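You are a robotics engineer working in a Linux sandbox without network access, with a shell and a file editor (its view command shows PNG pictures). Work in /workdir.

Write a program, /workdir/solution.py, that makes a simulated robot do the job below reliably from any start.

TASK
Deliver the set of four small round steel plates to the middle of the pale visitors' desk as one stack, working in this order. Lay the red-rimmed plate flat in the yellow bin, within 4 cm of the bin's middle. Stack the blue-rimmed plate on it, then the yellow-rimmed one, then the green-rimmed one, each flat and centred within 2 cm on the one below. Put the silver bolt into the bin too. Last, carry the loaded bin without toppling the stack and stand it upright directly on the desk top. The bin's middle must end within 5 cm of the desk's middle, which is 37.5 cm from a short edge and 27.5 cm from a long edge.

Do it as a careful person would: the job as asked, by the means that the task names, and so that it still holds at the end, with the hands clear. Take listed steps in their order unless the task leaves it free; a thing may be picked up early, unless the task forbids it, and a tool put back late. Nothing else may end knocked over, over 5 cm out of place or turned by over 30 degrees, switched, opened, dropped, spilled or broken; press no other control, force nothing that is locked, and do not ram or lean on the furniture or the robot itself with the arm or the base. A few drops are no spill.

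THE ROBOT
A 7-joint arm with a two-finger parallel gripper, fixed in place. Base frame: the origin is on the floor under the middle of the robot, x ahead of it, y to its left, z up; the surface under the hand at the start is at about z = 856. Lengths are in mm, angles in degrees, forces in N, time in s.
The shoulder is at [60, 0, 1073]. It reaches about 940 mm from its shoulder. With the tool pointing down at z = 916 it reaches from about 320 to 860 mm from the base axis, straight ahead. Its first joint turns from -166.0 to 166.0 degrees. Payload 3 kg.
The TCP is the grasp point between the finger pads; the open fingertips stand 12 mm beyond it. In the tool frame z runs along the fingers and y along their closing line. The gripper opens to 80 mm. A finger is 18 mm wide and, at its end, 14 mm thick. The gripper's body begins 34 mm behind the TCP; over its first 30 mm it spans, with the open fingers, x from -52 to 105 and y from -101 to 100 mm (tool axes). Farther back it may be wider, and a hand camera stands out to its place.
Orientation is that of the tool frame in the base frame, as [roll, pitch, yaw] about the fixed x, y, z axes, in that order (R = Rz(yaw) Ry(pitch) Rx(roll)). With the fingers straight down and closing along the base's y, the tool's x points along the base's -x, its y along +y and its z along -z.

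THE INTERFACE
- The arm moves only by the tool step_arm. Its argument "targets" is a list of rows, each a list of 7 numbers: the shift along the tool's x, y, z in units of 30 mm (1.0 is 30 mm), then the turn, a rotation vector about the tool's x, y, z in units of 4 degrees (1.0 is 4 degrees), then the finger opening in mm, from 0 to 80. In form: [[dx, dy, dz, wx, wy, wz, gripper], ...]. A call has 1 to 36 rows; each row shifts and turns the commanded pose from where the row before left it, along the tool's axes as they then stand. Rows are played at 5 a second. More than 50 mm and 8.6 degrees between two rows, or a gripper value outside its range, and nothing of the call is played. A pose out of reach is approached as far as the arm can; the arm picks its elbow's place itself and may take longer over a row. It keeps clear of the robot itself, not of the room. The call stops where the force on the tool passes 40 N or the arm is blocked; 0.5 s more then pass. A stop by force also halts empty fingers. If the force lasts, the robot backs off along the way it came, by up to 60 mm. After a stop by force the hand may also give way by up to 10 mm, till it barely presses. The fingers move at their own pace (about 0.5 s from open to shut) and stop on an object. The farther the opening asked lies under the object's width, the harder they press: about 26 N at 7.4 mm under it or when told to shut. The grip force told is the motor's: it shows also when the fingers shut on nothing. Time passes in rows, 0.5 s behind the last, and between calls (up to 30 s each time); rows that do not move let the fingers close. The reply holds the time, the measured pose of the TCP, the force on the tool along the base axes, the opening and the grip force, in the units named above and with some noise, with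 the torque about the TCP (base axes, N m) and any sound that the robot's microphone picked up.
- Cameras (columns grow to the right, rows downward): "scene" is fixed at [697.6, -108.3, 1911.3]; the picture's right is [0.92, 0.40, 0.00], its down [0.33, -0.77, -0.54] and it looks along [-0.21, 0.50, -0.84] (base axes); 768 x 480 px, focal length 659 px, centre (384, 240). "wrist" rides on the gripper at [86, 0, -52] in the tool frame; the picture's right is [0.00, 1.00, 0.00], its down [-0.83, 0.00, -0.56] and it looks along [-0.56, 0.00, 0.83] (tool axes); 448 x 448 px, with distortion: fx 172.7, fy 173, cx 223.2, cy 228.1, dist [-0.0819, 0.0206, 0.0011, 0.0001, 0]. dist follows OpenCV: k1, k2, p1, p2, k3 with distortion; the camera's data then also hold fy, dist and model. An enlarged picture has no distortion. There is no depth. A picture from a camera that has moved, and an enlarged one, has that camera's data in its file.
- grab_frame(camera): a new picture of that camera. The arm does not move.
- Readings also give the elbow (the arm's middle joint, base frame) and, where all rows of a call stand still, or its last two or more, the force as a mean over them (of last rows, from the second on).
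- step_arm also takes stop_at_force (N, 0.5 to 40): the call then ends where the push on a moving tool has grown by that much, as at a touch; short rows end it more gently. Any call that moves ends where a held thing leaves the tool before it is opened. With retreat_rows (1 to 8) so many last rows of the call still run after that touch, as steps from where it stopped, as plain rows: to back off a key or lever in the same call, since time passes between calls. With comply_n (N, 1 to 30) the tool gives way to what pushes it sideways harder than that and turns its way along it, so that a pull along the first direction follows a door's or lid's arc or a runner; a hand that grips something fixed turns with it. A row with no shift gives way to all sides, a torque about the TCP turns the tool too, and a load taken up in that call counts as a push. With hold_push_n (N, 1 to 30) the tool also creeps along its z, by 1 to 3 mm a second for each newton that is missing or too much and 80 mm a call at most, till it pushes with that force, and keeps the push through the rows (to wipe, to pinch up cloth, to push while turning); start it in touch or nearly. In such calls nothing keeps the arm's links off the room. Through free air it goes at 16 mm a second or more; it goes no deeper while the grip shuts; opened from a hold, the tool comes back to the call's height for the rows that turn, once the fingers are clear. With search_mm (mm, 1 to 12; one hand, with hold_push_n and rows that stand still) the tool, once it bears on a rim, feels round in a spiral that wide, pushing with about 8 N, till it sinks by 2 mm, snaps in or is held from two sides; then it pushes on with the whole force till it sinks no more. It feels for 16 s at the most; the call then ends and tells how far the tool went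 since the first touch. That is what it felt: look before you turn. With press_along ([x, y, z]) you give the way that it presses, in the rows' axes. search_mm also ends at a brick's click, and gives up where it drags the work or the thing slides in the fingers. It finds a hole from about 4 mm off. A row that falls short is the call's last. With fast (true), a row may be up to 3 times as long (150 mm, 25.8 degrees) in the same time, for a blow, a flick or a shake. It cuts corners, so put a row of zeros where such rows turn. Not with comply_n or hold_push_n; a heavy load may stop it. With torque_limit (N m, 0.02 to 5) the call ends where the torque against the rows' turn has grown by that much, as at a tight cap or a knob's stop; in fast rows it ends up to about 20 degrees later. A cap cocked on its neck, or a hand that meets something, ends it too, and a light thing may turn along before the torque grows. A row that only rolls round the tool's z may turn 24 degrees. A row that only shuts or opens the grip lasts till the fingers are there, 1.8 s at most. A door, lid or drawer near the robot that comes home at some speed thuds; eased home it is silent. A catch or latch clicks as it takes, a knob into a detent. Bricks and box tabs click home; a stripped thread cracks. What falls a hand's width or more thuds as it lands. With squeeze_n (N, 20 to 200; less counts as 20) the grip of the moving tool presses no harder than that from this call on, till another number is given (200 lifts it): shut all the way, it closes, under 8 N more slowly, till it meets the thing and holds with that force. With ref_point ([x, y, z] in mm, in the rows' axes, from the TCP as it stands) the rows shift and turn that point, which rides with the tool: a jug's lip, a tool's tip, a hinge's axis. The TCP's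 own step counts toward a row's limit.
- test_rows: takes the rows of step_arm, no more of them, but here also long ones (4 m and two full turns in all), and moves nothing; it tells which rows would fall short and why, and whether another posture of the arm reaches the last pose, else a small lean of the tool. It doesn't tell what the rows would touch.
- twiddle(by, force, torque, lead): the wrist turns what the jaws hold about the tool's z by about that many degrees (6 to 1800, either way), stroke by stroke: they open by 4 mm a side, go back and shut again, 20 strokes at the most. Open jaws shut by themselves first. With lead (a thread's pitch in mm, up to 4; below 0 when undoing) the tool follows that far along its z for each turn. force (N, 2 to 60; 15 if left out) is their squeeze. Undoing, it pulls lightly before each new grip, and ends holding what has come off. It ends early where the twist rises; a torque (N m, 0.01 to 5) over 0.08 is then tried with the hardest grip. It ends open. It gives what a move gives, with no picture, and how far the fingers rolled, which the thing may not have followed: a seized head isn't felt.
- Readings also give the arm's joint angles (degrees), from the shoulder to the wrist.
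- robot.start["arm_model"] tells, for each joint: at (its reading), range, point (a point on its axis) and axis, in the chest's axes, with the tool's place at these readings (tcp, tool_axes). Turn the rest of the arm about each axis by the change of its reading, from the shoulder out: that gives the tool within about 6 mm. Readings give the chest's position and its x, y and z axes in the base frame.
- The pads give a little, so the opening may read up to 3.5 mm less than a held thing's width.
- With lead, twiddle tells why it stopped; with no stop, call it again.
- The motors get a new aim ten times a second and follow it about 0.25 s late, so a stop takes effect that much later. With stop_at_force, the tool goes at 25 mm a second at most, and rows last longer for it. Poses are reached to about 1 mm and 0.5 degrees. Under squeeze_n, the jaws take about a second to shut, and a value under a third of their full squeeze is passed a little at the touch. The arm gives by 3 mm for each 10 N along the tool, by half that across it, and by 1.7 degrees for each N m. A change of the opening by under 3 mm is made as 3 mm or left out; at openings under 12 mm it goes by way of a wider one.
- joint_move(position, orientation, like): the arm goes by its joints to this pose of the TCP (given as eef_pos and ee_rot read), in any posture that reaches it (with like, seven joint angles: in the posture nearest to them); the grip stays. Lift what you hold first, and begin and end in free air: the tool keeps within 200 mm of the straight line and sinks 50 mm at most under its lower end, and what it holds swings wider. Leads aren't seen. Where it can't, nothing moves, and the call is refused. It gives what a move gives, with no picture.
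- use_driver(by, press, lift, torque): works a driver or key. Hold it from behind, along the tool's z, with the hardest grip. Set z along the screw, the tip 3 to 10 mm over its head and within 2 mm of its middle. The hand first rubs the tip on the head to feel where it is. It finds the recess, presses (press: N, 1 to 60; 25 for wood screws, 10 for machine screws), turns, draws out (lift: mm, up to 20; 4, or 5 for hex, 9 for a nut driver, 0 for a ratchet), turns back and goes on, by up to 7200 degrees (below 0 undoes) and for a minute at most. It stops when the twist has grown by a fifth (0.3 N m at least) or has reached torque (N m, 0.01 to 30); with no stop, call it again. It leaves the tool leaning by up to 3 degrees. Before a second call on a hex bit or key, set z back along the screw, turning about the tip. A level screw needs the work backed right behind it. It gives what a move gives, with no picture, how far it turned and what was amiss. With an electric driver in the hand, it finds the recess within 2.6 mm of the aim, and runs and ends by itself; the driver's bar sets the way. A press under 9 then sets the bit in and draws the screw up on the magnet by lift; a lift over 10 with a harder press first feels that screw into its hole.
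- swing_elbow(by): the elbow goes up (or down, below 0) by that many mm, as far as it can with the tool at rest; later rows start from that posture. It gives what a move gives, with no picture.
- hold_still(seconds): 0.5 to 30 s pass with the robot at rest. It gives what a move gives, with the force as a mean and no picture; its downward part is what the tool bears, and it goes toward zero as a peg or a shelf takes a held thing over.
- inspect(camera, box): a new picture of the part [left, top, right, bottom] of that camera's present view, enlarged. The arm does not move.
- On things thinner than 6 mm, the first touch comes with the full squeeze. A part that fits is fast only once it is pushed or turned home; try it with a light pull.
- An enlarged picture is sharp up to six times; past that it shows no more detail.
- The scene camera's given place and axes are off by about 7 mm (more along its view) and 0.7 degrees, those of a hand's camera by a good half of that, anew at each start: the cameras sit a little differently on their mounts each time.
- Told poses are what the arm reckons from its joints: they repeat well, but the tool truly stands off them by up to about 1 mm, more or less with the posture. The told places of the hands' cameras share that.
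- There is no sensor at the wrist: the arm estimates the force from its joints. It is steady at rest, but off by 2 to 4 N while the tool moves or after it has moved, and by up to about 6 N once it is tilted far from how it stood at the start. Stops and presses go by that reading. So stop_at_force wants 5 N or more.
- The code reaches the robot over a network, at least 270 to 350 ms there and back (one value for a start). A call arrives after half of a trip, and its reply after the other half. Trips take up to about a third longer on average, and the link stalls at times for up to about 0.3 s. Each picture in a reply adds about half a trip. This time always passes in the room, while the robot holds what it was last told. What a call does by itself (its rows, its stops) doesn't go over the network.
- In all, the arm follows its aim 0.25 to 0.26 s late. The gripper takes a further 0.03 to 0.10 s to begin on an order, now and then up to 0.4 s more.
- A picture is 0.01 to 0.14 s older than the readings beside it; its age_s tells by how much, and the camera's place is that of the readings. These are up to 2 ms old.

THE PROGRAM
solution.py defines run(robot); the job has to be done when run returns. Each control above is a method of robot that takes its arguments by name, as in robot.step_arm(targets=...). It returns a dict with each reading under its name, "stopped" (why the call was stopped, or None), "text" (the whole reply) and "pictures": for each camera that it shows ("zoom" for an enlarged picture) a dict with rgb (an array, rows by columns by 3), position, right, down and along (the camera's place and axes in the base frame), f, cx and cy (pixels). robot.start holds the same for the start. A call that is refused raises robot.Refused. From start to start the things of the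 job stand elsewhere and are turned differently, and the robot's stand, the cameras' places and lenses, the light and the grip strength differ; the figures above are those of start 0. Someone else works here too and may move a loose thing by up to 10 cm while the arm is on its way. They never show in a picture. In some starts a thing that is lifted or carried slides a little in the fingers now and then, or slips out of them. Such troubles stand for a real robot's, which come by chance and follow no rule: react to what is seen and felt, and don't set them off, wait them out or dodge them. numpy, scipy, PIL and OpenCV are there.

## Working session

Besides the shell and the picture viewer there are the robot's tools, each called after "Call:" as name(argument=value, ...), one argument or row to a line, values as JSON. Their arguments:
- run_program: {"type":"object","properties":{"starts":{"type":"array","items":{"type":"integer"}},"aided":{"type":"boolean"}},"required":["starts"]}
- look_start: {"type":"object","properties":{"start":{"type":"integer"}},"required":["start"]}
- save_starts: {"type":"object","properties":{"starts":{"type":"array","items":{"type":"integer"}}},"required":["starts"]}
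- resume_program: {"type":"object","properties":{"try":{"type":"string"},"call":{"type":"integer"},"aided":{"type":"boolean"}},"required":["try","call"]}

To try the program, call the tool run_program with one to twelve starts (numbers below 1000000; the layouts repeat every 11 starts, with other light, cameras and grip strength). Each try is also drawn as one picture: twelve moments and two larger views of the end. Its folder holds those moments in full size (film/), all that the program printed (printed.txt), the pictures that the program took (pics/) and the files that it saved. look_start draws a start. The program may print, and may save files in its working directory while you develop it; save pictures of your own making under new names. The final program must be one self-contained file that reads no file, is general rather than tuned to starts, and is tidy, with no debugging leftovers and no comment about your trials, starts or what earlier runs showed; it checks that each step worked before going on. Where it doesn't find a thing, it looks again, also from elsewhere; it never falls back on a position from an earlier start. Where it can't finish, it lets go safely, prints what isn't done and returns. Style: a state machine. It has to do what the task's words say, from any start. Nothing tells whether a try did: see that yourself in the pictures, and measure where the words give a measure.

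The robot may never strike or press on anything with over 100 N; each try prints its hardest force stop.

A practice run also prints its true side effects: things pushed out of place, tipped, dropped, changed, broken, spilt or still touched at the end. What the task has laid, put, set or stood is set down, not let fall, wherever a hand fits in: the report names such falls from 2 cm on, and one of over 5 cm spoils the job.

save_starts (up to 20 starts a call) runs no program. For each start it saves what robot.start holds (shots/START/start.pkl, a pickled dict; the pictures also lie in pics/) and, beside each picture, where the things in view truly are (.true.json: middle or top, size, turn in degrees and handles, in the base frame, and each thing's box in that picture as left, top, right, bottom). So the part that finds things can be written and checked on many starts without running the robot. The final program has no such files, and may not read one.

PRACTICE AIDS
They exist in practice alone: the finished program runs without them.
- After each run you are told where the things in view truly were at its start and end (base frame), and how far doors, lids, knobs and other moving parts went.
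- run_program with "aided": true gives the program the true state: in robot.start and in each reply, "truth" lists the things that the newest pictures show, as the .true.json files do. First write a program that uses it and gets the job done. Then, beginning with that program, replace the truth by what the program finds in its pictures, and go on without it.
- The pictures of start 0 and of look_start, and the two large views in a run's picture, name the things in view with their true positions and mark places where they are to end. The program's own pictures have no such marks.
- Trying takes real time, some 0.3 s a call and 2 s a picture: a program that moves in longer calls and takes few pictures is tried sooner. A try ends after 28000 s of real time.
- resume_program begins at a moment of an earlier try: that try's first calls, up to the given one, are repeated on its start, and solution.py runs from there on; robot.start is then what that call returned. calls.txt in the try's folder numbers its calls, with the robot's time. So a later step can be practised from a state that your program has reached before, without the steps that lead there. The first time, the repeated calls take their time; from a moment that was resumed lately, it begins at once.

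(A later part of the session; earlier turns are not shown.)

View /tmp/m0.png

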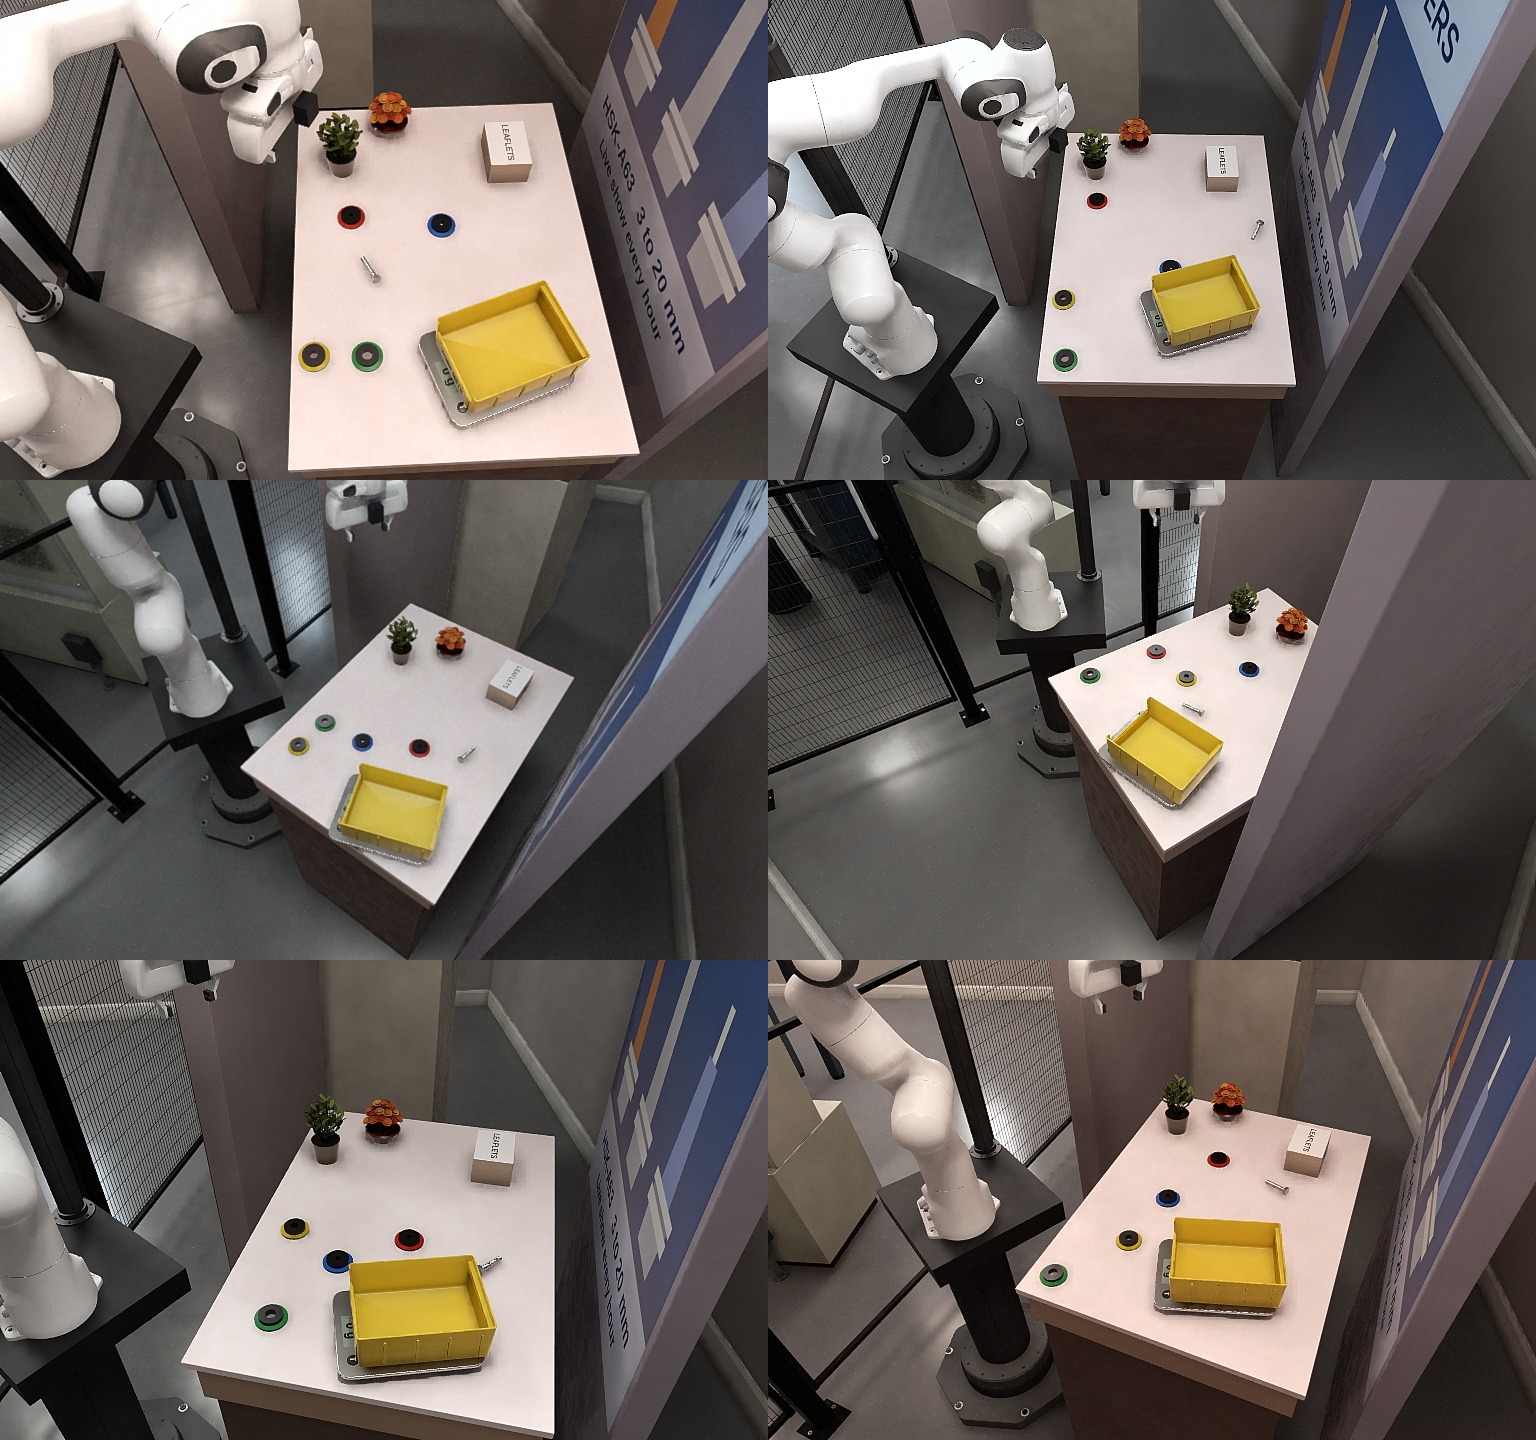

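View /tmp/m1.png

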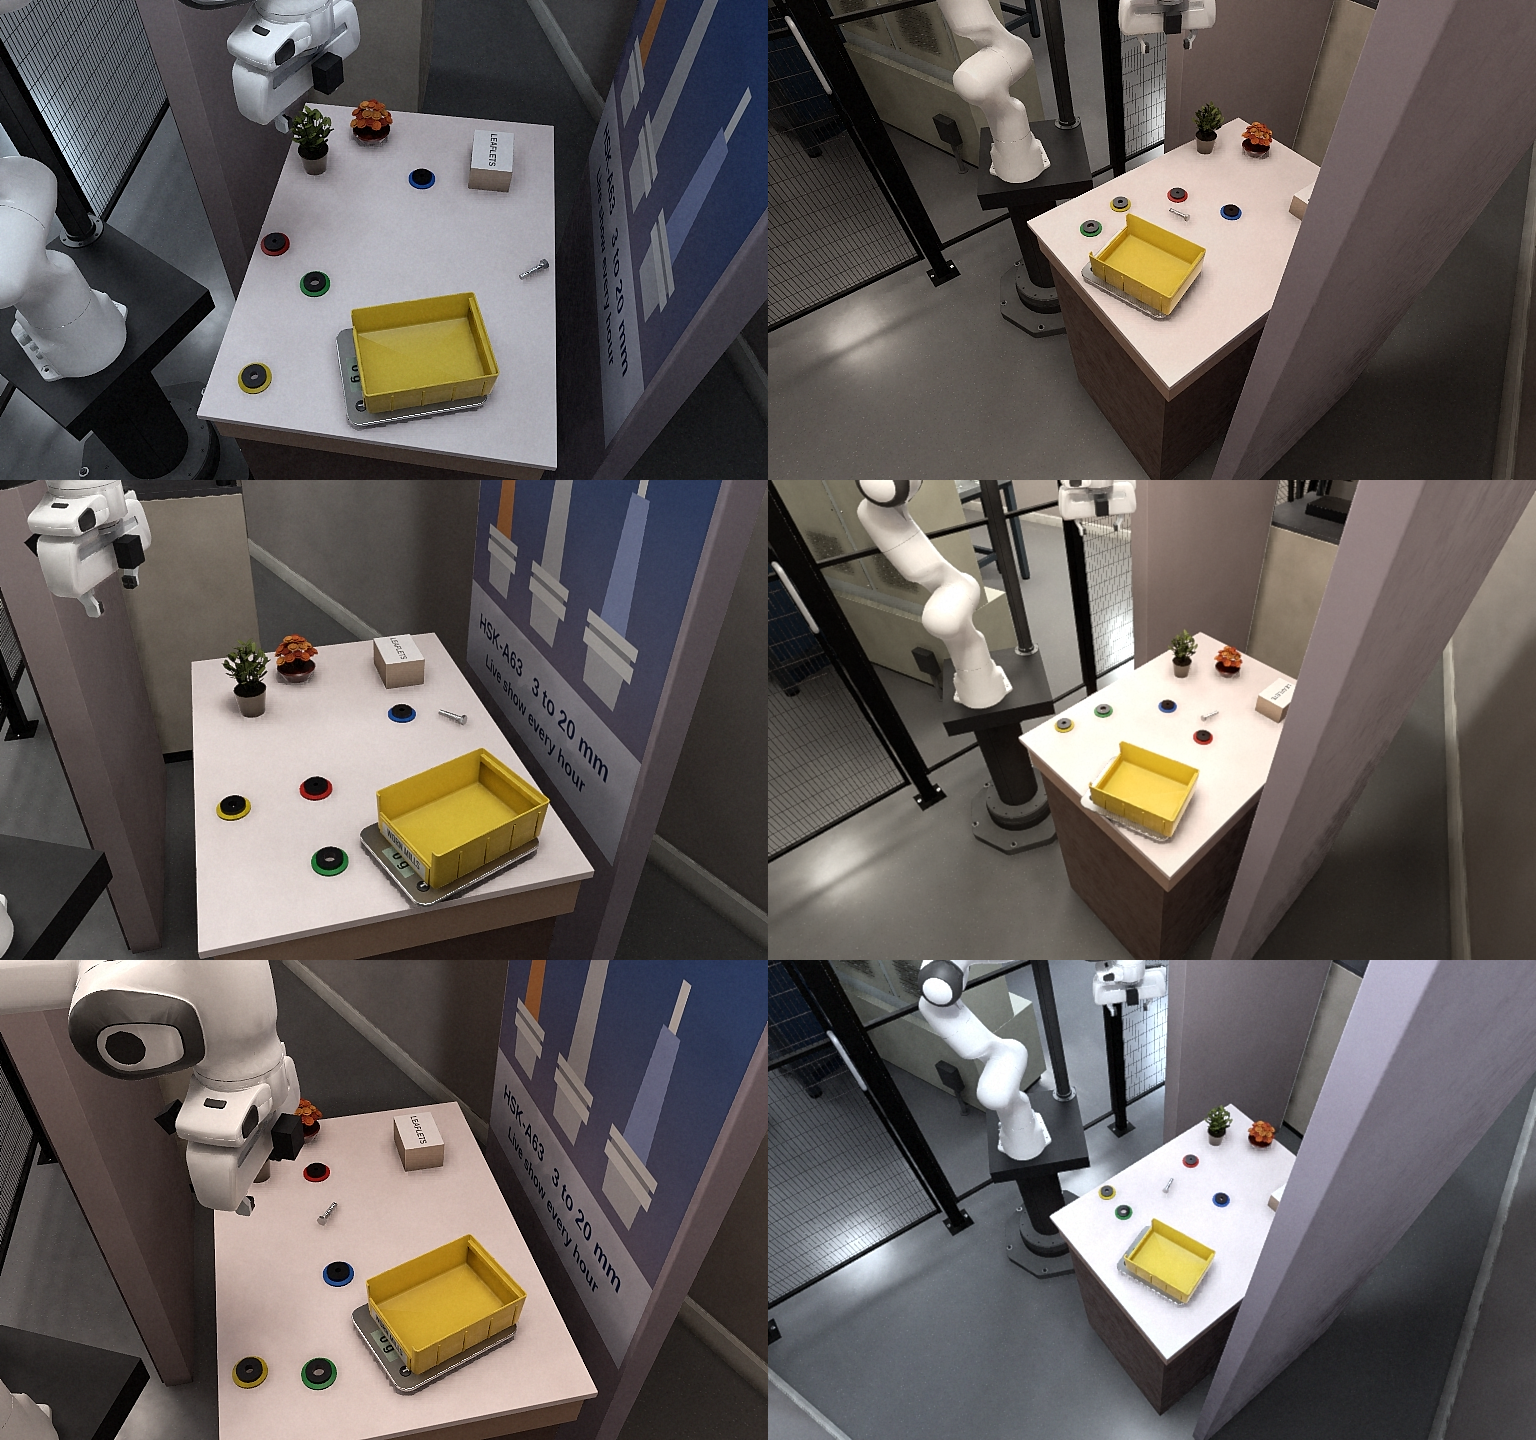

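```bash
cd /workdir && python3 -c "
import pickle,json,numpy as np,cv2
for s in range(10,20):
    d=pickle.load(open(f'shots/{s}/start.pkl','rb'))
    t=json.load(open(f'shots/{s}/pics/000_scene.true.json'))
    print('---',s,d['eef_pos'],d['ee_rot'],d['chest position'],d['joint angles'],d['pictures']['scene']['position'],d['pictures']['scene']['f'],d['pictures']['wrist']['f'],d['pictures']['wrist']['cx'],d['pictures']['wrist']['dist'])
    for th in t['things']:
        if 'size' not in th: print(th); continue
        print('   ',th['name'],th.get('centre',th.get('top')),th['size'],th['yaw'],th.get('tilt'),th.get('foot_top_z'),th.get('handles',''))
" | head -260
python3 -c "
import pickle,numpy as np,cv2
ims=[pickle.load(open(f'/workdir/shots/{s}/start.pkl','rb'))['pictures']['wrist']['rgb'] for s in range(12)]
m=np.vstack([np.hstack(ims[i*4:i*4+4]) for i in range(3)])
cv2.imwrite(f'/tmp/w.png',m[:,:,::-1])
"
```

```text
--- 10 [468.5, 211.4, 1240.2] [180.0, 0.0, 180.0] [-0.3, -0.0, 1073.0] [25.1, -17.8, 1.8, 112.9, 0.6, 84.9, 26.9] [ 749.4 -300.2 1745.7] 659.4 172.7 223.2 [-0.0819  0.0206  0.0011  0.0001  0.    ]
    stop disc [356.0, 632.0, 862.0] [54.0, 54.0, 12.0] 59.0 0 [856.0, 868.0] 
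    mill bin [672.0, 337.0, 879.0] [136.0, 186.0] -45.0 None None 
    stop disc [479.0, 391.0, 862.0] [54.0, 54.0, 12.0] -97.0 0 [856.0, 868.0] 
    stop disc [407.0, 175.0, 862.0] [54.0, 54.0, 12.0] 128.0 0 [856.0, 868.0] 
    stop disc [509.0, 198.0, 862.0] [54.0, 54.0, 12.0] -51.0 0 [856.0, 868.0] 
    bolt [417.0, 525.0, 865.0] [58.0, 20.0, 17.0] 79.0 0 [856.0, 873.0] 
    worn end mill bin [672.0, 337.0, 910.0] [150.0, 200.0, 70.0] -45.0 1 [874.0, 946.0] [[603.0, 268.0, 911.0]]
    visitor counter [501.0, 484.0, 856.0] [700.0, 500.0] -64.0 None None 
{'name': 'bench scale tare button', 'centre': [637.0, 224.0, 875.0], 'handles': [[637.0, 224.0, 876.0]], 'moves': 'slides', 'axis': [0.0, 0.0, -1.0], 'now': 0.2, 'shut_open': [0.0, 2.0], 'box': [399, 406, 411, 417]}
    bench scale [659.0, 324.0, 865.0] [170.0, 220.0, 18.0] -45.0 0 [856.0, 874.0] 
--- 11 [70.6, 398.9, 1250.9] [180.0, 0.0, -180.0] [0.1, -0.0, 1072.8] [69.7, -29.2, 14.0, 120.3, 6.7, 88.2, 81.7] [1330.1  179.4 2154.6] 513.7 172.7 223.2 [-0.0819  0.0206  0.0011  0.0001  0.    ]
    stop disc [349.0, 530.0, 862.0] [54.0, 54.0, 12.0] -151.0 0 [856.0, 868.0] 
    mill bin [708.0, 371.0, 879.0] [136.0, 186.0] -45.0 None None 
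    stop disc [515.0, 582.0, 862.0] [54.0, 54.0, 12.0] -4.0 0 [856.0, 868.0] 
    stop disc [413.0, 246.0, 862.0] [54.0, 54.0, 12.0] -5.0 0 [856.0, 868.0] 
    stop disc [496.0, 282.0, 862.0] [54.0, 54.0, 12.0] 147.0 0 [856.0, 868.0] 
    bolt [430.0, 438.0, 865.0] [58.0, 20.0, 17.0] 142.0 0 [856.0, 873.0] 
    worn end mill bin [709.0, 371.0, 910.0] [150.0, 200.0, 70.0] -45.0 1 [874.0, 946.0] [[640.0, 303.0, 911.0]]
    visitor counter [536.0, 519.0, 856.0] [700.0, 500.0] -64.0 None None 
    potted plant [282.0, 633.0, 933.0] [96.0, 91.0, 155.0] -45.0 0 [856.0, 1011.0] 
--- 12 [516.3, -13.8, 1264.0] [179.9, 0.1, -179.9] [-0.1, -0.1, 1072.9] [-0.9, -17.8, -0.7, 109.4, -0.1, 88.3, -1.6] [ 566.2 1092.9 1903. ] 631.3 172.7 223.2 [-0.0819  0.0206  0.0011  0.0001  0.    ]
    stop disc [292.0, 520.0, 862.0] [54.0, 54.0, 12.0] 52.0 0 [856.0, 868.0] 
    mill bin [668.0, 340.0, 879.0] [136.0, 186.0] -45.0 None None 
    stop disc [553.0, 414.0, 862.0] [54.0, 54.0, 12.0] 119.0 0 [856.0, 868.0] 
    stop disc [371.0, 226.0, 862.0] [54.0, 54.0, 12.0] -158.0 0 [856.0, 868.0] 
    stop disc [453.0, 97.0, 862.0] [54.0, 54.0, 12.0] 23.0 0 [856.0, 868.0] 
    bolt [693.0, 614.0, 865.0] [58.0, 20.0, 17.0] -90.0 0 [856.0, 873.0] 
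    worn end mill bin [669.0, 340.0, 910.0] [150.0, 200.0, 70.0] -45.0 1 [874.0, 946.0] [[600.0, 272.0, 911.0]]
    visitor counter [501.0, 484.0, 856.0] [700.0, 500.0] -64.0 None None 
--- 13 [460.7, -109.9, 1261.1] [-180.0, -0.1, -179.9] [0.0, -0.1, 1072.9] [-11.8, -24.9, -2.7, 116.2, -1.1, 88.8, -14.3] [ 999.5  103.  1911.6] 523.0 172.7 223.2 [-0.0819  0.0206  0.0011  0.0001  0.    ]
    stop disc [584.0, 437.0, 862.0] [54.0, 54.0, 12.0] -76.0 0 [856.0, 868.0] 
    mill bin [723.0, 285.0, 879.0] [136.0, 186.0] -45.0 None None 
    stop disc [501.0, 321.0, 862.0] [54.0, 54.0, 12.0] -58.0 0 [856.0, 868.0] 
    stop disc [436.0, 175.0, 862.0] [54.0, 54.0, 12.0] -40.0 0 [856.0, 868.0] 
    stop disc [402.0, 262.0, 862.0] [54.0, 54.0, 12.0] 9.0 0 [856.0, 868.0] 
    bolt [657.0, 529.0, 865.0] [58.0, 20.0, 17.0] 106.0 0 [856.0, 873.0] 
    worn end mill bin [724.0, 286.0, 910.0] [150.0, 200.0, 70.0] -45.0 1 [874.0, 946.0] [[655.0, 217.0, 911.0]]
    visitor counter [501.0, 484.0, 856.0] [700.0, 500.0] -64.0 None None 
--- 14 [385.5, 187.1, 1245.0] [-180.0, 0.0, 180.0] [0.0, 0.1, 1073.1] [22.9, -32.5, 5.0, 124.5, 2.8, 87.9, 27.0] [ 850.5 -407.9 1606. ] 616.2 172.7 223.2 [-0.0819  0.0206  0.0011  0.0001  0.    ]
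    stop disc [391.0, 353.0, 862.0] [54.0, 54.0, 12.0] -22.0 0 [856.0, 868.0] 
    mill bin [750.0, 329.0, 879.0] [136.0, 186.0] -45.0 None None 
    stop disc [482.0, 589.0, 862.0] [54.0, 54.0, 12.0] 117.0 0 [856.0, 868.0] 
    stop disc [499.0, 419.0, 862.0] [54.0, 54.0, 12.0] -17.0 0 [856.0, 868.0] 
    stop disc [464.0, 173.0, 862.0] [54.0, 54.0, 12.0] -36.0 0 [856.0, 868.0] 
    bolt [605.0, 419.0, 865.0] [58.0, 20.0, 17.0] -131.0 0 [856.0, 873.0] 
    worn end mill bin [751.0, 329.0, 910.0] [150.0, 200.0, 70.0] -45.0 1 [874.0, 946.0] [[682.0, 261.0, 911.0]]
    visitor counter [537.0, 519.0, 856.0] [700.0, 500.0] -64.0 None None 
--- 15 [313.1, 242.4, 1246.0] [-180.0, 0.0, 180.0] [0.0, 0.0, 1073.1] [35.8, -36.9, 5.5, 127.4, 3.3, 89.4, 40.1] [ 527.2 -337.9 1795.1] 659.4 172.7 223.2 [-0.0819  0.0206  0.0011  0.0001  0.    ]
    stop disc [535.0, 456.0, 862.0] [54.0, 54.0, 12.0] -110.0 0 [856.0, 868.0] 
    mill bin [669.0, 294.0, 879.0] [136.0, 186.0] -45.0 None None 
    stop disc [470.0, 333.0, 862.0] [54.0, 54.0, 12.0] 100.0 0 [856.0, 868.0] 
    stop disc [351.0, 348.0, 862.0] [54.0, 54.0, 12.0] 3.0 0 [856.0, 868.0] 
    stop disc [470.0, 172.0, 862.0] [54.0, 54.0, 12.0] -94.0 0 [856.0, 868.0] 
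    bolt [684.0, 489.0, 865.0] [58.0, 20.0, 17.0] 77.0 0 [856.0, 873.0] 
    worn end mill bin [669.0, 295.0, 910.0] [150.0, 200.0, 70.0] -45.0 1 [874.0, 946.0] [[601.0, 226.0, 911.0]]
    visitor counter [501.0, 484.0, 856.0] [700.0, 500.0] -64.0 None None 
    potted plant [242.0, 556.0, 933.0] [96.0, 91.0, 155.0] -45.0 0 [856.0, 1011.0] 
--- 16 [389.6, -86.1, 1241.3] [-179.9, 0.0, -179.8] [-0.0, -0.1, 1073.1] [-7.0, -38.8, -5.2, 129.4, -3.4, 89.3, -11.2] [ 977.8  -10.4 1936.9] 576.8 172.7 223.2 [-0.0819  0.0206  0.0011  0.0001  0.    ]
    stop disc [404.0, 520.0, 862.0] [54.0, 54.0, 12.0] -50.0 0 [856.0, 868.0] 
    mill bin [669.0, 269.0, 879.0] [136.0, 186.0] -45.0 None None 
    stop disc [427.0, 340.0, 862.0] [54.0, 54.0, 12.0] -24.0 0 [856.0, 868.0] 
    stop disc [470.0, 196.0, 862.0] [54.0, 54.0, 12.0] 34.0 0 [856.0, 868.0] 
    stop disc [447.0, 30.0, 862.0] [54.0, 54.0, 12.0] 128.0 0 [856.0, 868.0] 
    bolt [561.0, 545.0, 865.0] [58.0, 20.0, 17.0] -177.0 0 [856.0, 873.0] 
    worn end mill bin [669.0, 269.0, 910.0] [150.0, 200.0, 70.0] -45.0 1 [874.0, 946.0] [[601.0, 201.0, 911.0]]
    visitor counter [501.0, 413.0, 856.0] [700.0, 500.0] -64.0 None None 
--- 17 [217.7, 433.6, 1196.3] [-180.0, 0.0, 180.0] [-0.0, 0.1, 1073.2] [74.4, -18.1, -3.8, 119.5, -1.2, 78.5, 71.0] [ 901.  -387.3 1587.7] 643.1 172.7 223.2 [-0.0819  0.0206  0.0011  0.0001  0.    ]
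    stop disc [270.0, 317.0, 862.0] [54.0, 54.0, 12.0] -131.0 0 [856.0, 868.0] 
    mill bin [631.0, 256.0, 879.0] [136.0, 186.0] -45.0 None None 
    stop disc [404.0, 612.0, 862.0] [54.0, 54.0, 12.0] -63.0 0 [856.0, 868.0] 
    stop disc [423.0, 91.0, 862.0] [54.0, 54.0, 12.0] -69.0 0 [856.0, 868.0] 
    stop disc [387.0, 289.0, 862.0] [54.0, 54.0, 12.0] -44.0 0 [856.0, 868.0] 
    bolt [692.0, 531.0, 865.0] [58.0, 20.0, 17.0] -115.0 0 [856.0, 873.0] 
    worn end mill bin [631.0, 257.0, 910.0] [150.0, 200.0, 70.0] -45.0 1 [874.0, 946.0] [[562.0, 188.0, 911.0]]
    visitor counter [466.0, 448.0, 856.0] [700.0, 500.0] -64.0 None None 
    potted plant [204.0, 518.0, 933.0] [96.0, 91.0, 155.0] -45.0 0 [856.0, 1011.0] 
    bowl of dried flowers [248.0, 656.0, 911.0] [84.0, 80.0, 110.0] -45.0 0 [856.0, 966.0] 
--- 18 [205.0, 491.4, 1176.1] [180.0, 0.0, -180.0] [0.1, 0.2, 1073.0] [73.2, -9.0, 0.4, 113.3, 0.1, 75.7, 73.5] [1310.6  158.3 1629.9] 453.9 172.7 223.2 [-0.0819  0.0206  0.0011  0.0001  0.    ]
    stop disc [411.0, 418.0, 862.0] [54.0, 54.0, 12.0] 141.0 0 [856.0, 868.0] 
    mill bin [659.0, 284.0, 879.0] [136.0, 186.0] -45.0 None None 
    stop disc [501.0, 534.0, 862.0] [54.0, 54.0, 12.0] 56.0 0 [856.0, 868.0] 
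    stop disc [414.0, 266.0, 862.0] [54.0, 54.0, 12.0] 27.0 0 [856.0, 868.0] 
    stop disc [484.0, 181.0, 862.0] [54.0, 54.0, 12.0] -127.0 0 [856.0, 868.0] 
    bolt [484.0, 403.0, 865.0] [58.0, 20.0, 17.0] -141.0 0 [856.0, 873.0] 
    worn end mill bin [659.0, 285.0, 910.0] [150.0, 200.0, 70.0] -45.0 1 [874.0, 946.0] [[591.0, 216.0, 911.0]]
    visitor counter [501.0, 484.0, 856.0] [700.0, 500.0] -64.0 None None 
    potted plant [233.0, 547.0, 933.0] [96.0, 91.0, 155.0] -45.0 0 [856.0, 1011.0] 
    bowl of dried flowers [276.0, 684.0, 911.0] [84.0, 80.0, 110.0] -45.0 0 [856.0, 966.0] 
--- 19 [391.0, 163.6, 1209.8] [180.0, 0.0, 180.0] [-0.0, 0.1, 1073.0] [21.8, -34.3, 3.4, 131.1, 1.9, 83.2, 24.4] [1288.    94.4 1685.5] 497.3 172.7 223.2 [-0.0819  0.0206  0.0011  0.0001  0.    ]
    stop disc [515.0, 320.0, 862.0] [54.0, 54.0, 12.0] -85.0 0 [856.0, 868.0] 
    mill bin [756.0, 253.0, 879.0] [136.0, 186.0] -45.0 None None 
    stop disc [612.0, 561.0, 862.0] [54.0, 54.0, 12.0] -145.0 0 [856.0, 868.0] 
    stop disc [401.0, 248.0, 862.0] [54.0, 54.0, 12.0] -24.0 0 [856.0, 868.0] 
    stop disc [581.0, 172.0, 862.0] [54.0, 54.0, 12.0] -78.0 0 [856.0, 868.0] 
    bolt [707.0, 567.0, 865.0] [58.0, 20.0, 17.0] 153.0 0 [856.0, 873.0] 
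    worn end mill bin [756.0, 253.0, 910.0] [150.0, 200.0, 70.0] -45.0 1 [874.0, 946.0] [[688.0, 184.0, 911.0]]
    visitor counter [537.0, 448.0, 856.0] [700.0, 500.0] -64.0 None None 
    potted plant [329.0, 515.0, 933.0] [96.0, 91.0, 155.0] -45.0 0 [856.0, 1011.0] 
```

View /tmp/w.png

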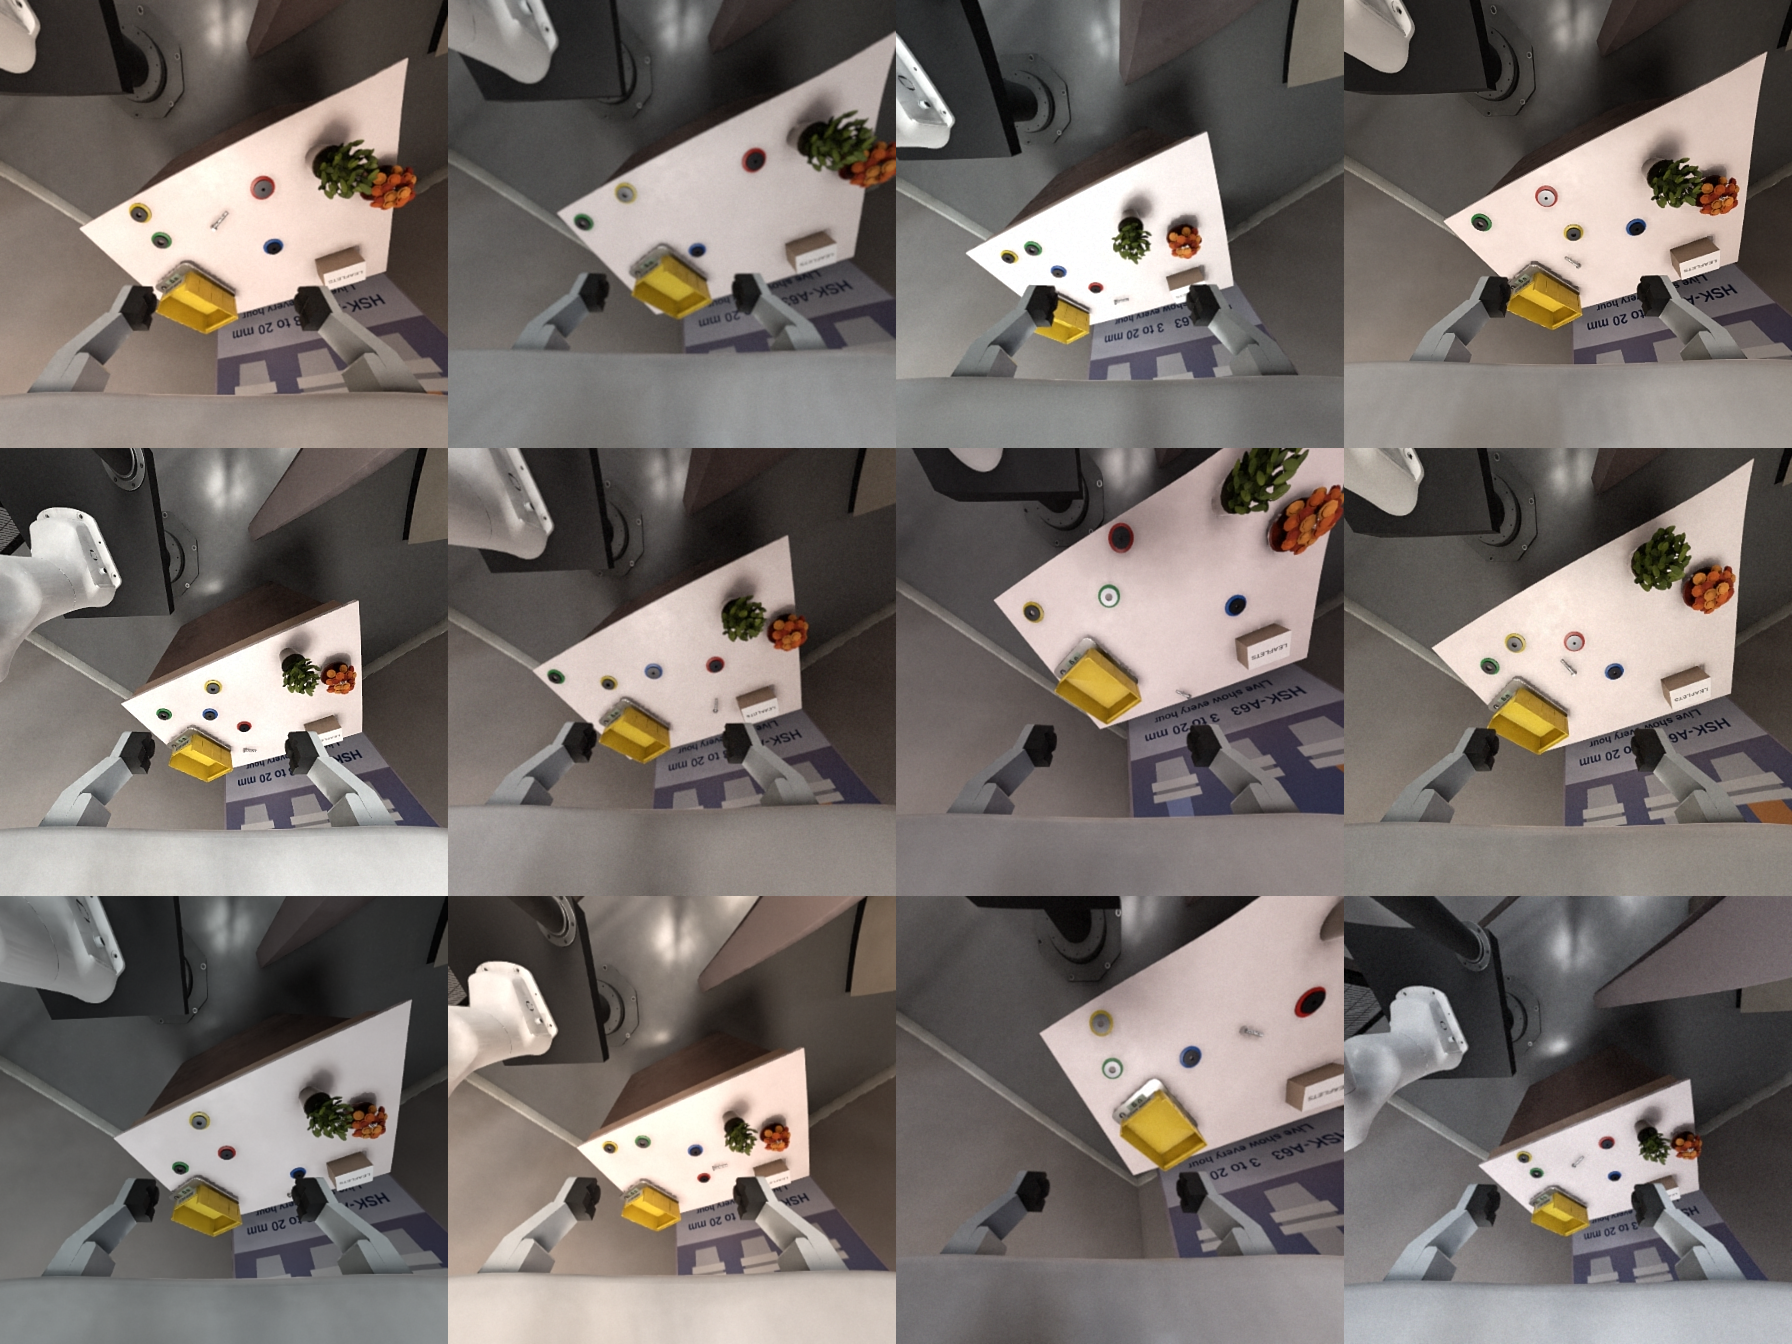

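```bash
cd /workdir && python3 -c "
import pickle,json,numpy as np,cv2
from scipy.spatial.transform import Rotation as Ro
np.set_printoptions(precision=2,suppress=True)
for s in range(20):
    d=pickle.load(open(f'shots/{s}/start.pkl','rb'))
    R=Ro.from_euler('xyz',d['ee_rot'],degrees=True).as_matrix()
    w=d['pictures']['wrist']
    a=R.T@w['along']
    print(s,R.T@(w['position']-d['eef_pos']),a,R.T@w['right'],np.degrees(np.arctan2(-a[0],a[2])).round(1))
"
cat > solution.py <<'EOF'
import numpy as np, pickle
from scipy.spatial.transform import Rotation as Ro

def rot(r): return Ro.from_euler('xyz', r['ee_rot'], degrees=True).as_matrix()
def down(yaw): return Ro.from_euler('xyz', [180,0,yaw], degrees=True).as_matrix()

def run(robot):
    st = {'r': robot.start}
    log = []
    def keep(name, r):
        log.append((name, r)); return r
    def move(p, R, g=80, **kw):
        r = st['r']; p0 = np.array(r['eef_pos']); R0 = rot(r)
        rv = Ro.from_matrix(R0.T @ R).as_rotvec(degrees=True)
        n = int(max(1, np.ceil(np.linalg.norm(p - p0) / 40), np.ceil(np.linalg.norm(rv) / 8)))
        rows = []
        for i in range(n):
            Ri = R0 @ Ro.from_rotvec(rv * i / n, degrees=True).as_matrix()
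            rows.append([*(Ri.T @ (p - p0) / n / 30), *(rv / n / 4), g])
        r = robot.step_arm(targets=[[float(v) for v in x] for x in rows], **kw)
        st['r'] = r
        print(r['text']); print(list(r.keys()), list(r['pictures'].keys()))
        return r
    keep('z', robot.inspect(camera='scene', box=[410, 265, 610, 440]))
    keep('z', robot.inspect(camera='scene', box=[290, 325, 400, 390]))
    keep('z', robot.inspect(camera='scene', box=[330, 195, 460, 295]))
    r = keep('z', robot.inspect(camera='scene', box=[200, 20, 360, 180]))
    print(r['text']); print({k: v for k, v in r['pictures']['zoom'].items() if k != 'rgb'}, r['pictures']['zoom']['rgb'].shape)
    keep('m', move(np.array([560., 230, 1020]), down(225)))
    r = keep('z', robot.inspect(camera='wrist', box=[124, 124, 324, 324]))
    print(r['text']); print({k: v for k, v in r['pictures']['zoom'].items() if k != 'rgb'}, r['pictures']['zoom']['rgb'].shape)
    keep('g', robot.grab_frame(camera='scene'))
    keep('m', move(np.array([496., 282, 930]), down(225)))
    keep('z', robot.inspect(camera='wrist', box=[144, 144, 304, 304]))
    keep('g', robot.grab_frame(camera='scene'))
    keep('m', move(np.array([496., 282, 1000]), down(115)))
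    keep('g', robot.grab_frame(camera='scene'))
    keep('z', robot.inspect(camera='scene', box=[250, 200, 490, 400]))
    keep('m', move(np.array([496., 282, 1000]), down(205)))
    keep('z', robot.inspect(camera='scene', box=[250, 200, 490, 400]))
    pickle.dump(log, open('log.pkl', 'wb'))
EOF
```

```text
0 [ 85.5  -0.4 -52.5] [-0.56  0.    0.83] [ 0.  1. -0.] 34.1
1 [ 86.41  -1.14 -52.65] [-0.56  0.    0.83] [-0.  1. -0.] 34.2
2 [ 85.7  -0.7 -52.4] [-0.56  0.    0.83] [ 0.  1. -0.] 34.2
3 [ 85.9   -0.46 -52.3 ] [-0.56 -0.    0.83] [0. 1. 0.] 34.3
4 [ 86.2   0.9 -52.6] [-0.56 -0.    0.83] [-0.  1.  0.] 34.1
5 [ 87.   -0.6 -52.6] [-0.56  0.    0.83] [0. 1. 0.] 34.4
6 [ 86.5   1.  -52.4] [-0.56  0.    0.83] [ 0.  1. -0.] 34.3
7 [ 86.5   -0.88 -52.7 ] [-0.56 -0.    0.83] [0. 1. 0.] 34.3
8 [ 86.1   0.8 -52.7] [-0.56  0.    0.83] [0. 1. 0.] 34.2
9 [ 85.9  -0.6 -52.6] [-0.56 -0.    0.83] [-0.  1. -0.] 34.1
10 [ 87.3   0.2 -53.1] [-0.56 -0.    0.83] [-0.  1.  0.] 34.2
11 [ 86.6   0.6 -52.3] [-0.56 -0.    0.83] [-0.  1.  0.] 34.2
12 [ 86.91   0.64 -52.15] [-0.56  0.    0.83] [ 0.  1. -0.] 34.3
13 [ 86.19  -0.85 -52.75] [-0.56  0.    0.83] [-0.  1. -0.] 34.2
14 [ 85.8  -0.5 -51.4] [-0.56  0.    0.83] [ 0.  1. -0.] 34.3
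15 [ 86.2  -1.  -52.7] [-0.56 -0.    0.83] [-0.  1.  0.] 34.1
16 [ 85.8    0.21 -52.4 ] [-0.56  0.    0.83] [-0.  1. -0.] 34.3
17 [ 85.8   0.4 -52.6] [-0.56 -0.    0.83] [0. 1. 0.] 34.2
18 [ 85.7  -0.7 -52.5] [-0.56 -0.    0.83] [0. 1. 0.] 34.2
19 [ 86.1   0.9 -52.5] [-0.56  0.    0.83] [0. 1. 0.] 34.1
```

Call:
run_program(
  starts=[0],
  aided=true,
)

```text
start 0: the program ran to its end; ended at 18 s after 15 calls; force stops 0; side effects: none; picture: runs/002_start0/film.png
truly, at the start (base frame, mm): stop disc middle [349.0, 530.0, 862.0], turned -151.0 degrees; mill bin top [709.0, 371.0, 879.0], turned -45.0 degrees; stop disc middle [515.0, 582.0, 862.0], turned -4.0 degrees; stop disc middle [413.0, 246.0, 862.0], turned -5.0 degrees; stop disc middle [496.0, 282.0, 862.0], turned 147.0 degrees; bolt middle [431.0, 438.0, 865.0], turned 142.0 degrees; worn end mill bin middle [709.0, 371.0, 910.0], turned -45.0 degrees; visitor counter top [537.0, 519.0, 856.0], turned -64.0 degrees; potted plant middle [282.0, 633.0, 933.0], turned -45.0 degrees; bowl of dried flowers middle [325.0, 771.0, 911.0], turned -45.0 degrees
truly, at the end (base frame, mm): stop disc middle [349.0, 530.0, 862.0], turned -151.0 degrees; mill bin top [709.0, 371.0, 879.0], turned -45.0 degrees; stop disc middle [515.0, 582.0, 862.0], turned -4.0 degrees; stop disc middle [413.0, 246.0, 862.0], turned -5.0 degrees; stop disc middle [496.0, 282.0, 862.0], turned 147.0 degrees; bolt middle [431.0, 438.0, 865.0], turned 142.0 degrees; worn end mill bin middle [709.0, 371.0, 910.0], turned -45.0 degrees; visitor counter top [537.0, 519.0, 856.0], turned -64.0 degrees; bench scale tare button middle [674.0, 258.0, 875.0], slid to 0.2 (shut 0.0, open 2.0); bench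 scale middle [696.0, 358.0, 865.0], turned -45.0 degrees; potted plant middle [282.0, 633.0, 933.0], turned -45.0 degrees
truly, parts that move: bench scale tare button slides from 0 (shut) to 2 (open) mm: 0.2 at the start, 0.2 to 0.2 on the way, 0.2 at the end
0]
chest position: [-0.1, 0.0, 1073.1]
chest axes: [[1.0, 0.0, 0.0001], [0.0, 1.0, 0.0], [-0.0001, 0.0, 1.0]]
['stopped', 'text', 'time', 'eef_pos', 'ee_rot', 'force', 'torque', 'finger_gap', 'grasp_force', 'joint angles', 'elbow', "joints allow a turn about the tool's z of", 'chest position', 'chest axes', 'truth', 'pictures'] []
2.12 times; it has an f, cx and cy of its own
{'position': array([ 499.7,  168.1, 1072.6]), 'right': array([-0.7091,  0.7051,  0.0015]), 'down': array([0.5841, 0.5862, 0.5614]), 'along': array([ 0.395 ,  0.399 , -0.8275]), 'f': 366.5, 'cx': 222.1, 'cy': 234.1, 'age_s': 0.044} (448, 448, 3)
time: 7.7
eef_pos: [496.1, 283.8, 929.7]
ee_rot: [-179.9, -0.2, -135.5]
force: [0.1, 0.1, 1.2]
torque: [0.0, 0.02, -0.26]
finger_gap: 80.0
grasp_force: 0.1
joint angles: [47.7, 7.4, -14.6, 132.5, 2.6, 40.6, -13.3]
elbow: [156.0, 75.1, 1376.1]
joints allow a turn about the tool's z of: [130.0, -190.0]
chest position: [-0.1, 0.0, 1073.1]
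chest axes: [[1.0, 0.0, 0.0], [0.0, 1.0, 0.0], [0.0, 0.0, 1.0]]
['stopped', 'text', 'time', 'eef_pos', 'ee_rot', 'force', 'torque', 'finger_gap', 'grasp_force', 'joint angles', 'elbow', "joints allow a turn about the tool's z of", 'chest position', 'chest axes', 'truth', 'pictures'] []
time: 12.4
eef_pos: [496.4, 281.9, 1001.0]
ee_rot: [179.7, 0.1, 115.2]
force: [-0.1, 1.7, 0.3]
torque: [-0.12, 0.2, -0.16]
finger_gap: 80.0
grasp_force: 0.1
joint angles: [48.9, -0.1, -16.0, 129.8, -0.3, 50.0, 97.8]
elbow: [128.9, 44.9, 1388.8]
joints allow a turn about the tool's z of: [20.0, -300.0]
chest position: [-0.1, 0.0, 1073.1]
chest axes: [[1.0, 0.0, 0.0], [0.0, 1.0, 0.0], [0.0, 0.0, 1.0]]
['stopped', 'text', 'time', 'eef_pos', 'ee_rot', 'force', 'torque', 'finger_gap', 'grasp_force', 'joint angles', 'elbow', "joints allow a turn about the tool's z of", 'chest position', 'chest axes', 'truth', 'pictures'] []
time: 16.9
eef_pos: [496.5, 281.6, 999.0]
ee_rot: [179.8, -0.1, -154.8]
force: [0.0, 0.3, -0.3]
torque: [-0.1, 0.11, -0.06]
finger_gap: 80.0
grasp_force: 0.1
joint angles: [46.6, 0.2, -13.8, 129.6, 0.3, 50.3, 7.4]
elbow: [130.0, 45.9, 1389.1]
joints allow a turn about the tool's z of: [110.0, -210.0]
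chest position: [-0.1, 0.0, 1073.1]
chest axes: [[1.0, 0.0, 0.0], [0.0, 1.0, 0.0], [0.0, 0.0, 1.0]]
['stopped', 'text', 'time', 'eef_pos', 'ee_rot', 'force', 'torque', 'finger_gap', 'grasp_force', 'joint angles', 'elbow', "joints allow a turn about the tool's z of", 'chest position', 'chest axes', 'truth', 'pictures'] []
```

```bash
cd /workdir && ls -R runs/002_start0 && cat runs/002_start0/calls.txt && head -40 runs/002_start0/printed.txt && python3 -c "
import pickle,cv2,numpy as np
log=pickle.load(open('runs/002_start0/log.pkl','rb'))
for i,(n,r) in enumerate(log):
    print(i,n,{k:v['rgb'].shape for k,v in r['pictures'].items()}, r.get('time'), list(r.keys())[:6])
"
```

```text
runs/002_start0:
calls.txt
film
film.png
log.pkl
pics
printed.txt
solution.py

runs/002_start0/film:
00_0s.png
01_0s.png
02_5s.png
03_5s.png
04_6s.png
05_6s.png
06_9s.png
07_9s.png
08_13s.png
09_13s.png
10_18s.png
11_18s.png

runs/002_start0/pics:
000_scene.json
000_scene.png
000_wrist.json
000_wrist.png
001_zoom.json
001_zoom.png
002_zoom.json
002_zoom.png
003_zoom.json
003_zoom.png
004_zoom.json
004_zoom.png
006_zoom.json
006_zoom.png
008_scene.json
008_scene.png
010_zoom.json
010_zoom.png
011_scene.json
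011_scene.png
013_scene.json
013_scene.png
014_zoom.json
014_zoom.png
016_zoom.json
016_zoom.png
1 0.2 s inspect
2 0.8 s inspect
3 1.3 s inspect
4 1.9 s inspect
5 4.9 s step_arm
6 5.3 s inspect
7 5.9 s grab_frame
8 7.7 s step_arm
9 8.1 s inspect
10 8.6 s grab_frame
11 12.4 s step_arm
12 12.8 s grab_frame
13 13.3 s inspect
14 16.9 s step_arm
15 17.2 s inspect
3.00 times; it has an f, cx and cy of its own
{'position': array([ 697.6, -108.3, 1911.3]), 'right': array([0.9185, 0.3954, 0.    ]), 'down': array([ 0.3323, -0.7719, -0.5419]), 'along': array([-0.2143,  0.4978, -0.8404]), 'f': 1978.2, 'cx': 696.0, 'cy': 660.0, 'age_s': 0.033} (480, 768, 3)
time: 4.9
eef_pos: [560.0, 228.9, 1019.6]
ee_rot: [179.9, 0.0, -134.7]
force: [0.8, -0.8, 0.7]
torque: [-0.1, 0.2, -0.02]
finger_gap: 80.0
grasp_force: 0.1
joint angles: [43.9, 3.8, -19.6, 122.0, 1.7, 54.5, -21.9]
elbow: [149.9, 48.0, 1382.9]
joints allow a turn about the tool's z of: [140.0, -180.0]
chest position: [-0.1, 0.0, 1073.1]
chest axes: [[1.0, 0.0, 0.0001], [0.0, 1.0, 0.0], [-0.0001, 0.0, 1.0]]
['stopped', 'text', 'time', 'eef_pos', 'ee_rot', 'force', 'torque', 'finger_gap', 'grasp_force', 'joint angles', 'elbow', "joints allow a turn about the tool's z of", 'chest position', 'chest axes', 'truth', 'pictures'] []
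2.12 times; it has an f, cx and cy of its own
{'position': array([ 499.7,  168.1, 1072.6]), 'right': array([-0.7091,  0.7051,  0.0015]), 'down': array([0.5841, 0.5862, 0.5614]), 'along': array([ 0.395 ,  0.399 , -0.8275]), 'f': 366.5, 'cx': 222.1, 'cy': 234.1, 'age_s': 0.044} (448, 448, 3)
time: 7.7
eef_pos: [496.1, 283.8, 929.7]
ee_rot: [-179.9, -0.2, -135.5]
force: [0.1, 0.1, 1.2]
torque: [0.0, 0.02, -0.26]
finger_gap: 80.0
grasp_force: 0.1
joint angles: [47.7, 7.4, -14.6, 132.5, 2.6, 40.6, -13.3]
elbow: [156.0, 75.1, 1376.1]
joints allow a turn about the tool's z of: [130.0, -190.0]
chest position: [-0.1, 0.0, 1073.1]
chest axes: [[1.0, 0.0, 0.0], [0.0, 1.0, 0.0], [0.0, 0.0, 1.0]]
['stopped', 'text', 'time', 'eef_pos', 'ee_rot', 'force', 'torque', 'finger_gap', 'grasp_force', 'joint angles', 'elbow', "joints allow a turn about the tool's z of", 'chest position', 'chest axes', 'truth', 'pictures'] []
time: 12.4
eef_pos: [496.4, 281.9, 1001.0]
ee_rot: [179.7, 0.1, 115.2]
force: [-0.1, 1.7, 0.3]
torque: [-0.12, 0.2, -0.16]
finger_gap: 80.0
grasp_force: 0.1
joint angles: [48.9, -0.1, -16.0, 129.8, -0.3, 50.0, 97.8]
elbow: [128.9, 44.9, 1388.8]
joints allow a turn about the tool's z of: [20.0, -300.0]
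0 z {'zoom': (480, 768, 3)} None ['stopped', 'text', '2.74 times; it has an f, cx and cy of its own', 'truth', 'pictures']
1 z {'zoom': (480, 768, 3)} None ['stopped', 'text', '6.98 times; it has an f, cx and cy of its own', 'truth', 'pictures']
2 z {'zoom': (480, 768, 3)} None ['stopped', 'text', '4.80 times; it has an f, cx and cy of its own', 'truth', 'pictures']
3 z {'zoom': (480, 768, 3)} None ['stopped', 'text', '3.00 times; it has an f, cx and cy of its own', 'truth', 'pictures']
4 m {} 4.9 ['stopped', 'text', 'time', 'eef_pos', 'ee_rot', 'force']
5 z {'zoom': (448, 448, 3)} None ['stopped', 'text', '2.12 times; it has an f, cx and cy of its own', 'truth', 'pictures']
6 g {'scene': (480, 768, 3)} None ['stopped', 'text', 'taken', 'truth', 'pictures']
7 m {} 7.7 ['stopped', 'text', 'time', 'eef_pos', 'ee_rot', 'force']
8 z {'zoom': (448, 448, 3)} None ['stopped', 'text', '2.70 times; it has an f, cx and cy of its own', 'truth', 'pictures']
9 g {'scene': (480, 768, 3)} None ['stopped', 'text', 'taken', 'truth', 'pictures']
10 m {} 12.4 ['stopped', 'text', 'time', 'eef_pos', 'ee_rot', 'force']
11 g {'scene': (480, 768, 3)} None ['stopped', 'text', 'taken', 'truth', 'pictures']
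12 z {'zoom': (480, 768, 3)} None ['stopped', 'text', '2.40 times; it has an f, cx and cy of its own', 'truth', 'pictures']
13 m {} 16.9 ['stopped', 'text', 'time', 'eef_pos', 'ee_rot', 'force']
14 z {'zoom': (480, 768, 3)} None ['stopped', 'text', '2.40 times; it has an f, cx and cy of its own', 'truth', 'pictures']
```

```bash
cd /workdir && cat > tile.py <<'EOF'
import sys, cv2, numpy as np
def tile(files, out, cols=2, scale=1.0):
    ims=[cv2.imread(f) if isinstance(f,str) else f for f in files]
    h=max(i.shape[0] for i in ims); w=max(i.shape[1] for i in ims)
    rows=(len(ims)+cols-1)//cols
    m=np.zeros((rows*h,cols*w,3),np.uint8)
    for k,i in enumerate(ims):
        m[k//cols*h:k//cols*h+i.shape[0],k%cols*w:k%cols*w+i.shape[1]]=i
    if scale!=1: m=cv2.resize(m,None,fx=scale,fy=scale,interpolation=cv2.INTER_AREA if scale<1 else cv2.INTER_CUBIC)
    cv2.imwrite(out,m)
if __name__=='__main__':
    tile(sys.argv[4:],sys.argv[1],int(sys.argv[2]),float(sys.argv[3]))
EOF
P=runs/002_start0/pics; python3 tile.py /tmp/a.png 2 1 $P/001_zoom.png $P/002_zoom.png $P/003_zoom.png $P/004_zoom.png $P/014_zoom.png $P/016_zoom.png; python3 tile.py /tmp/b.png 2 1.5 $P/006_zoom.png $P/010_zoom.png
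```

```text
(no output)
```

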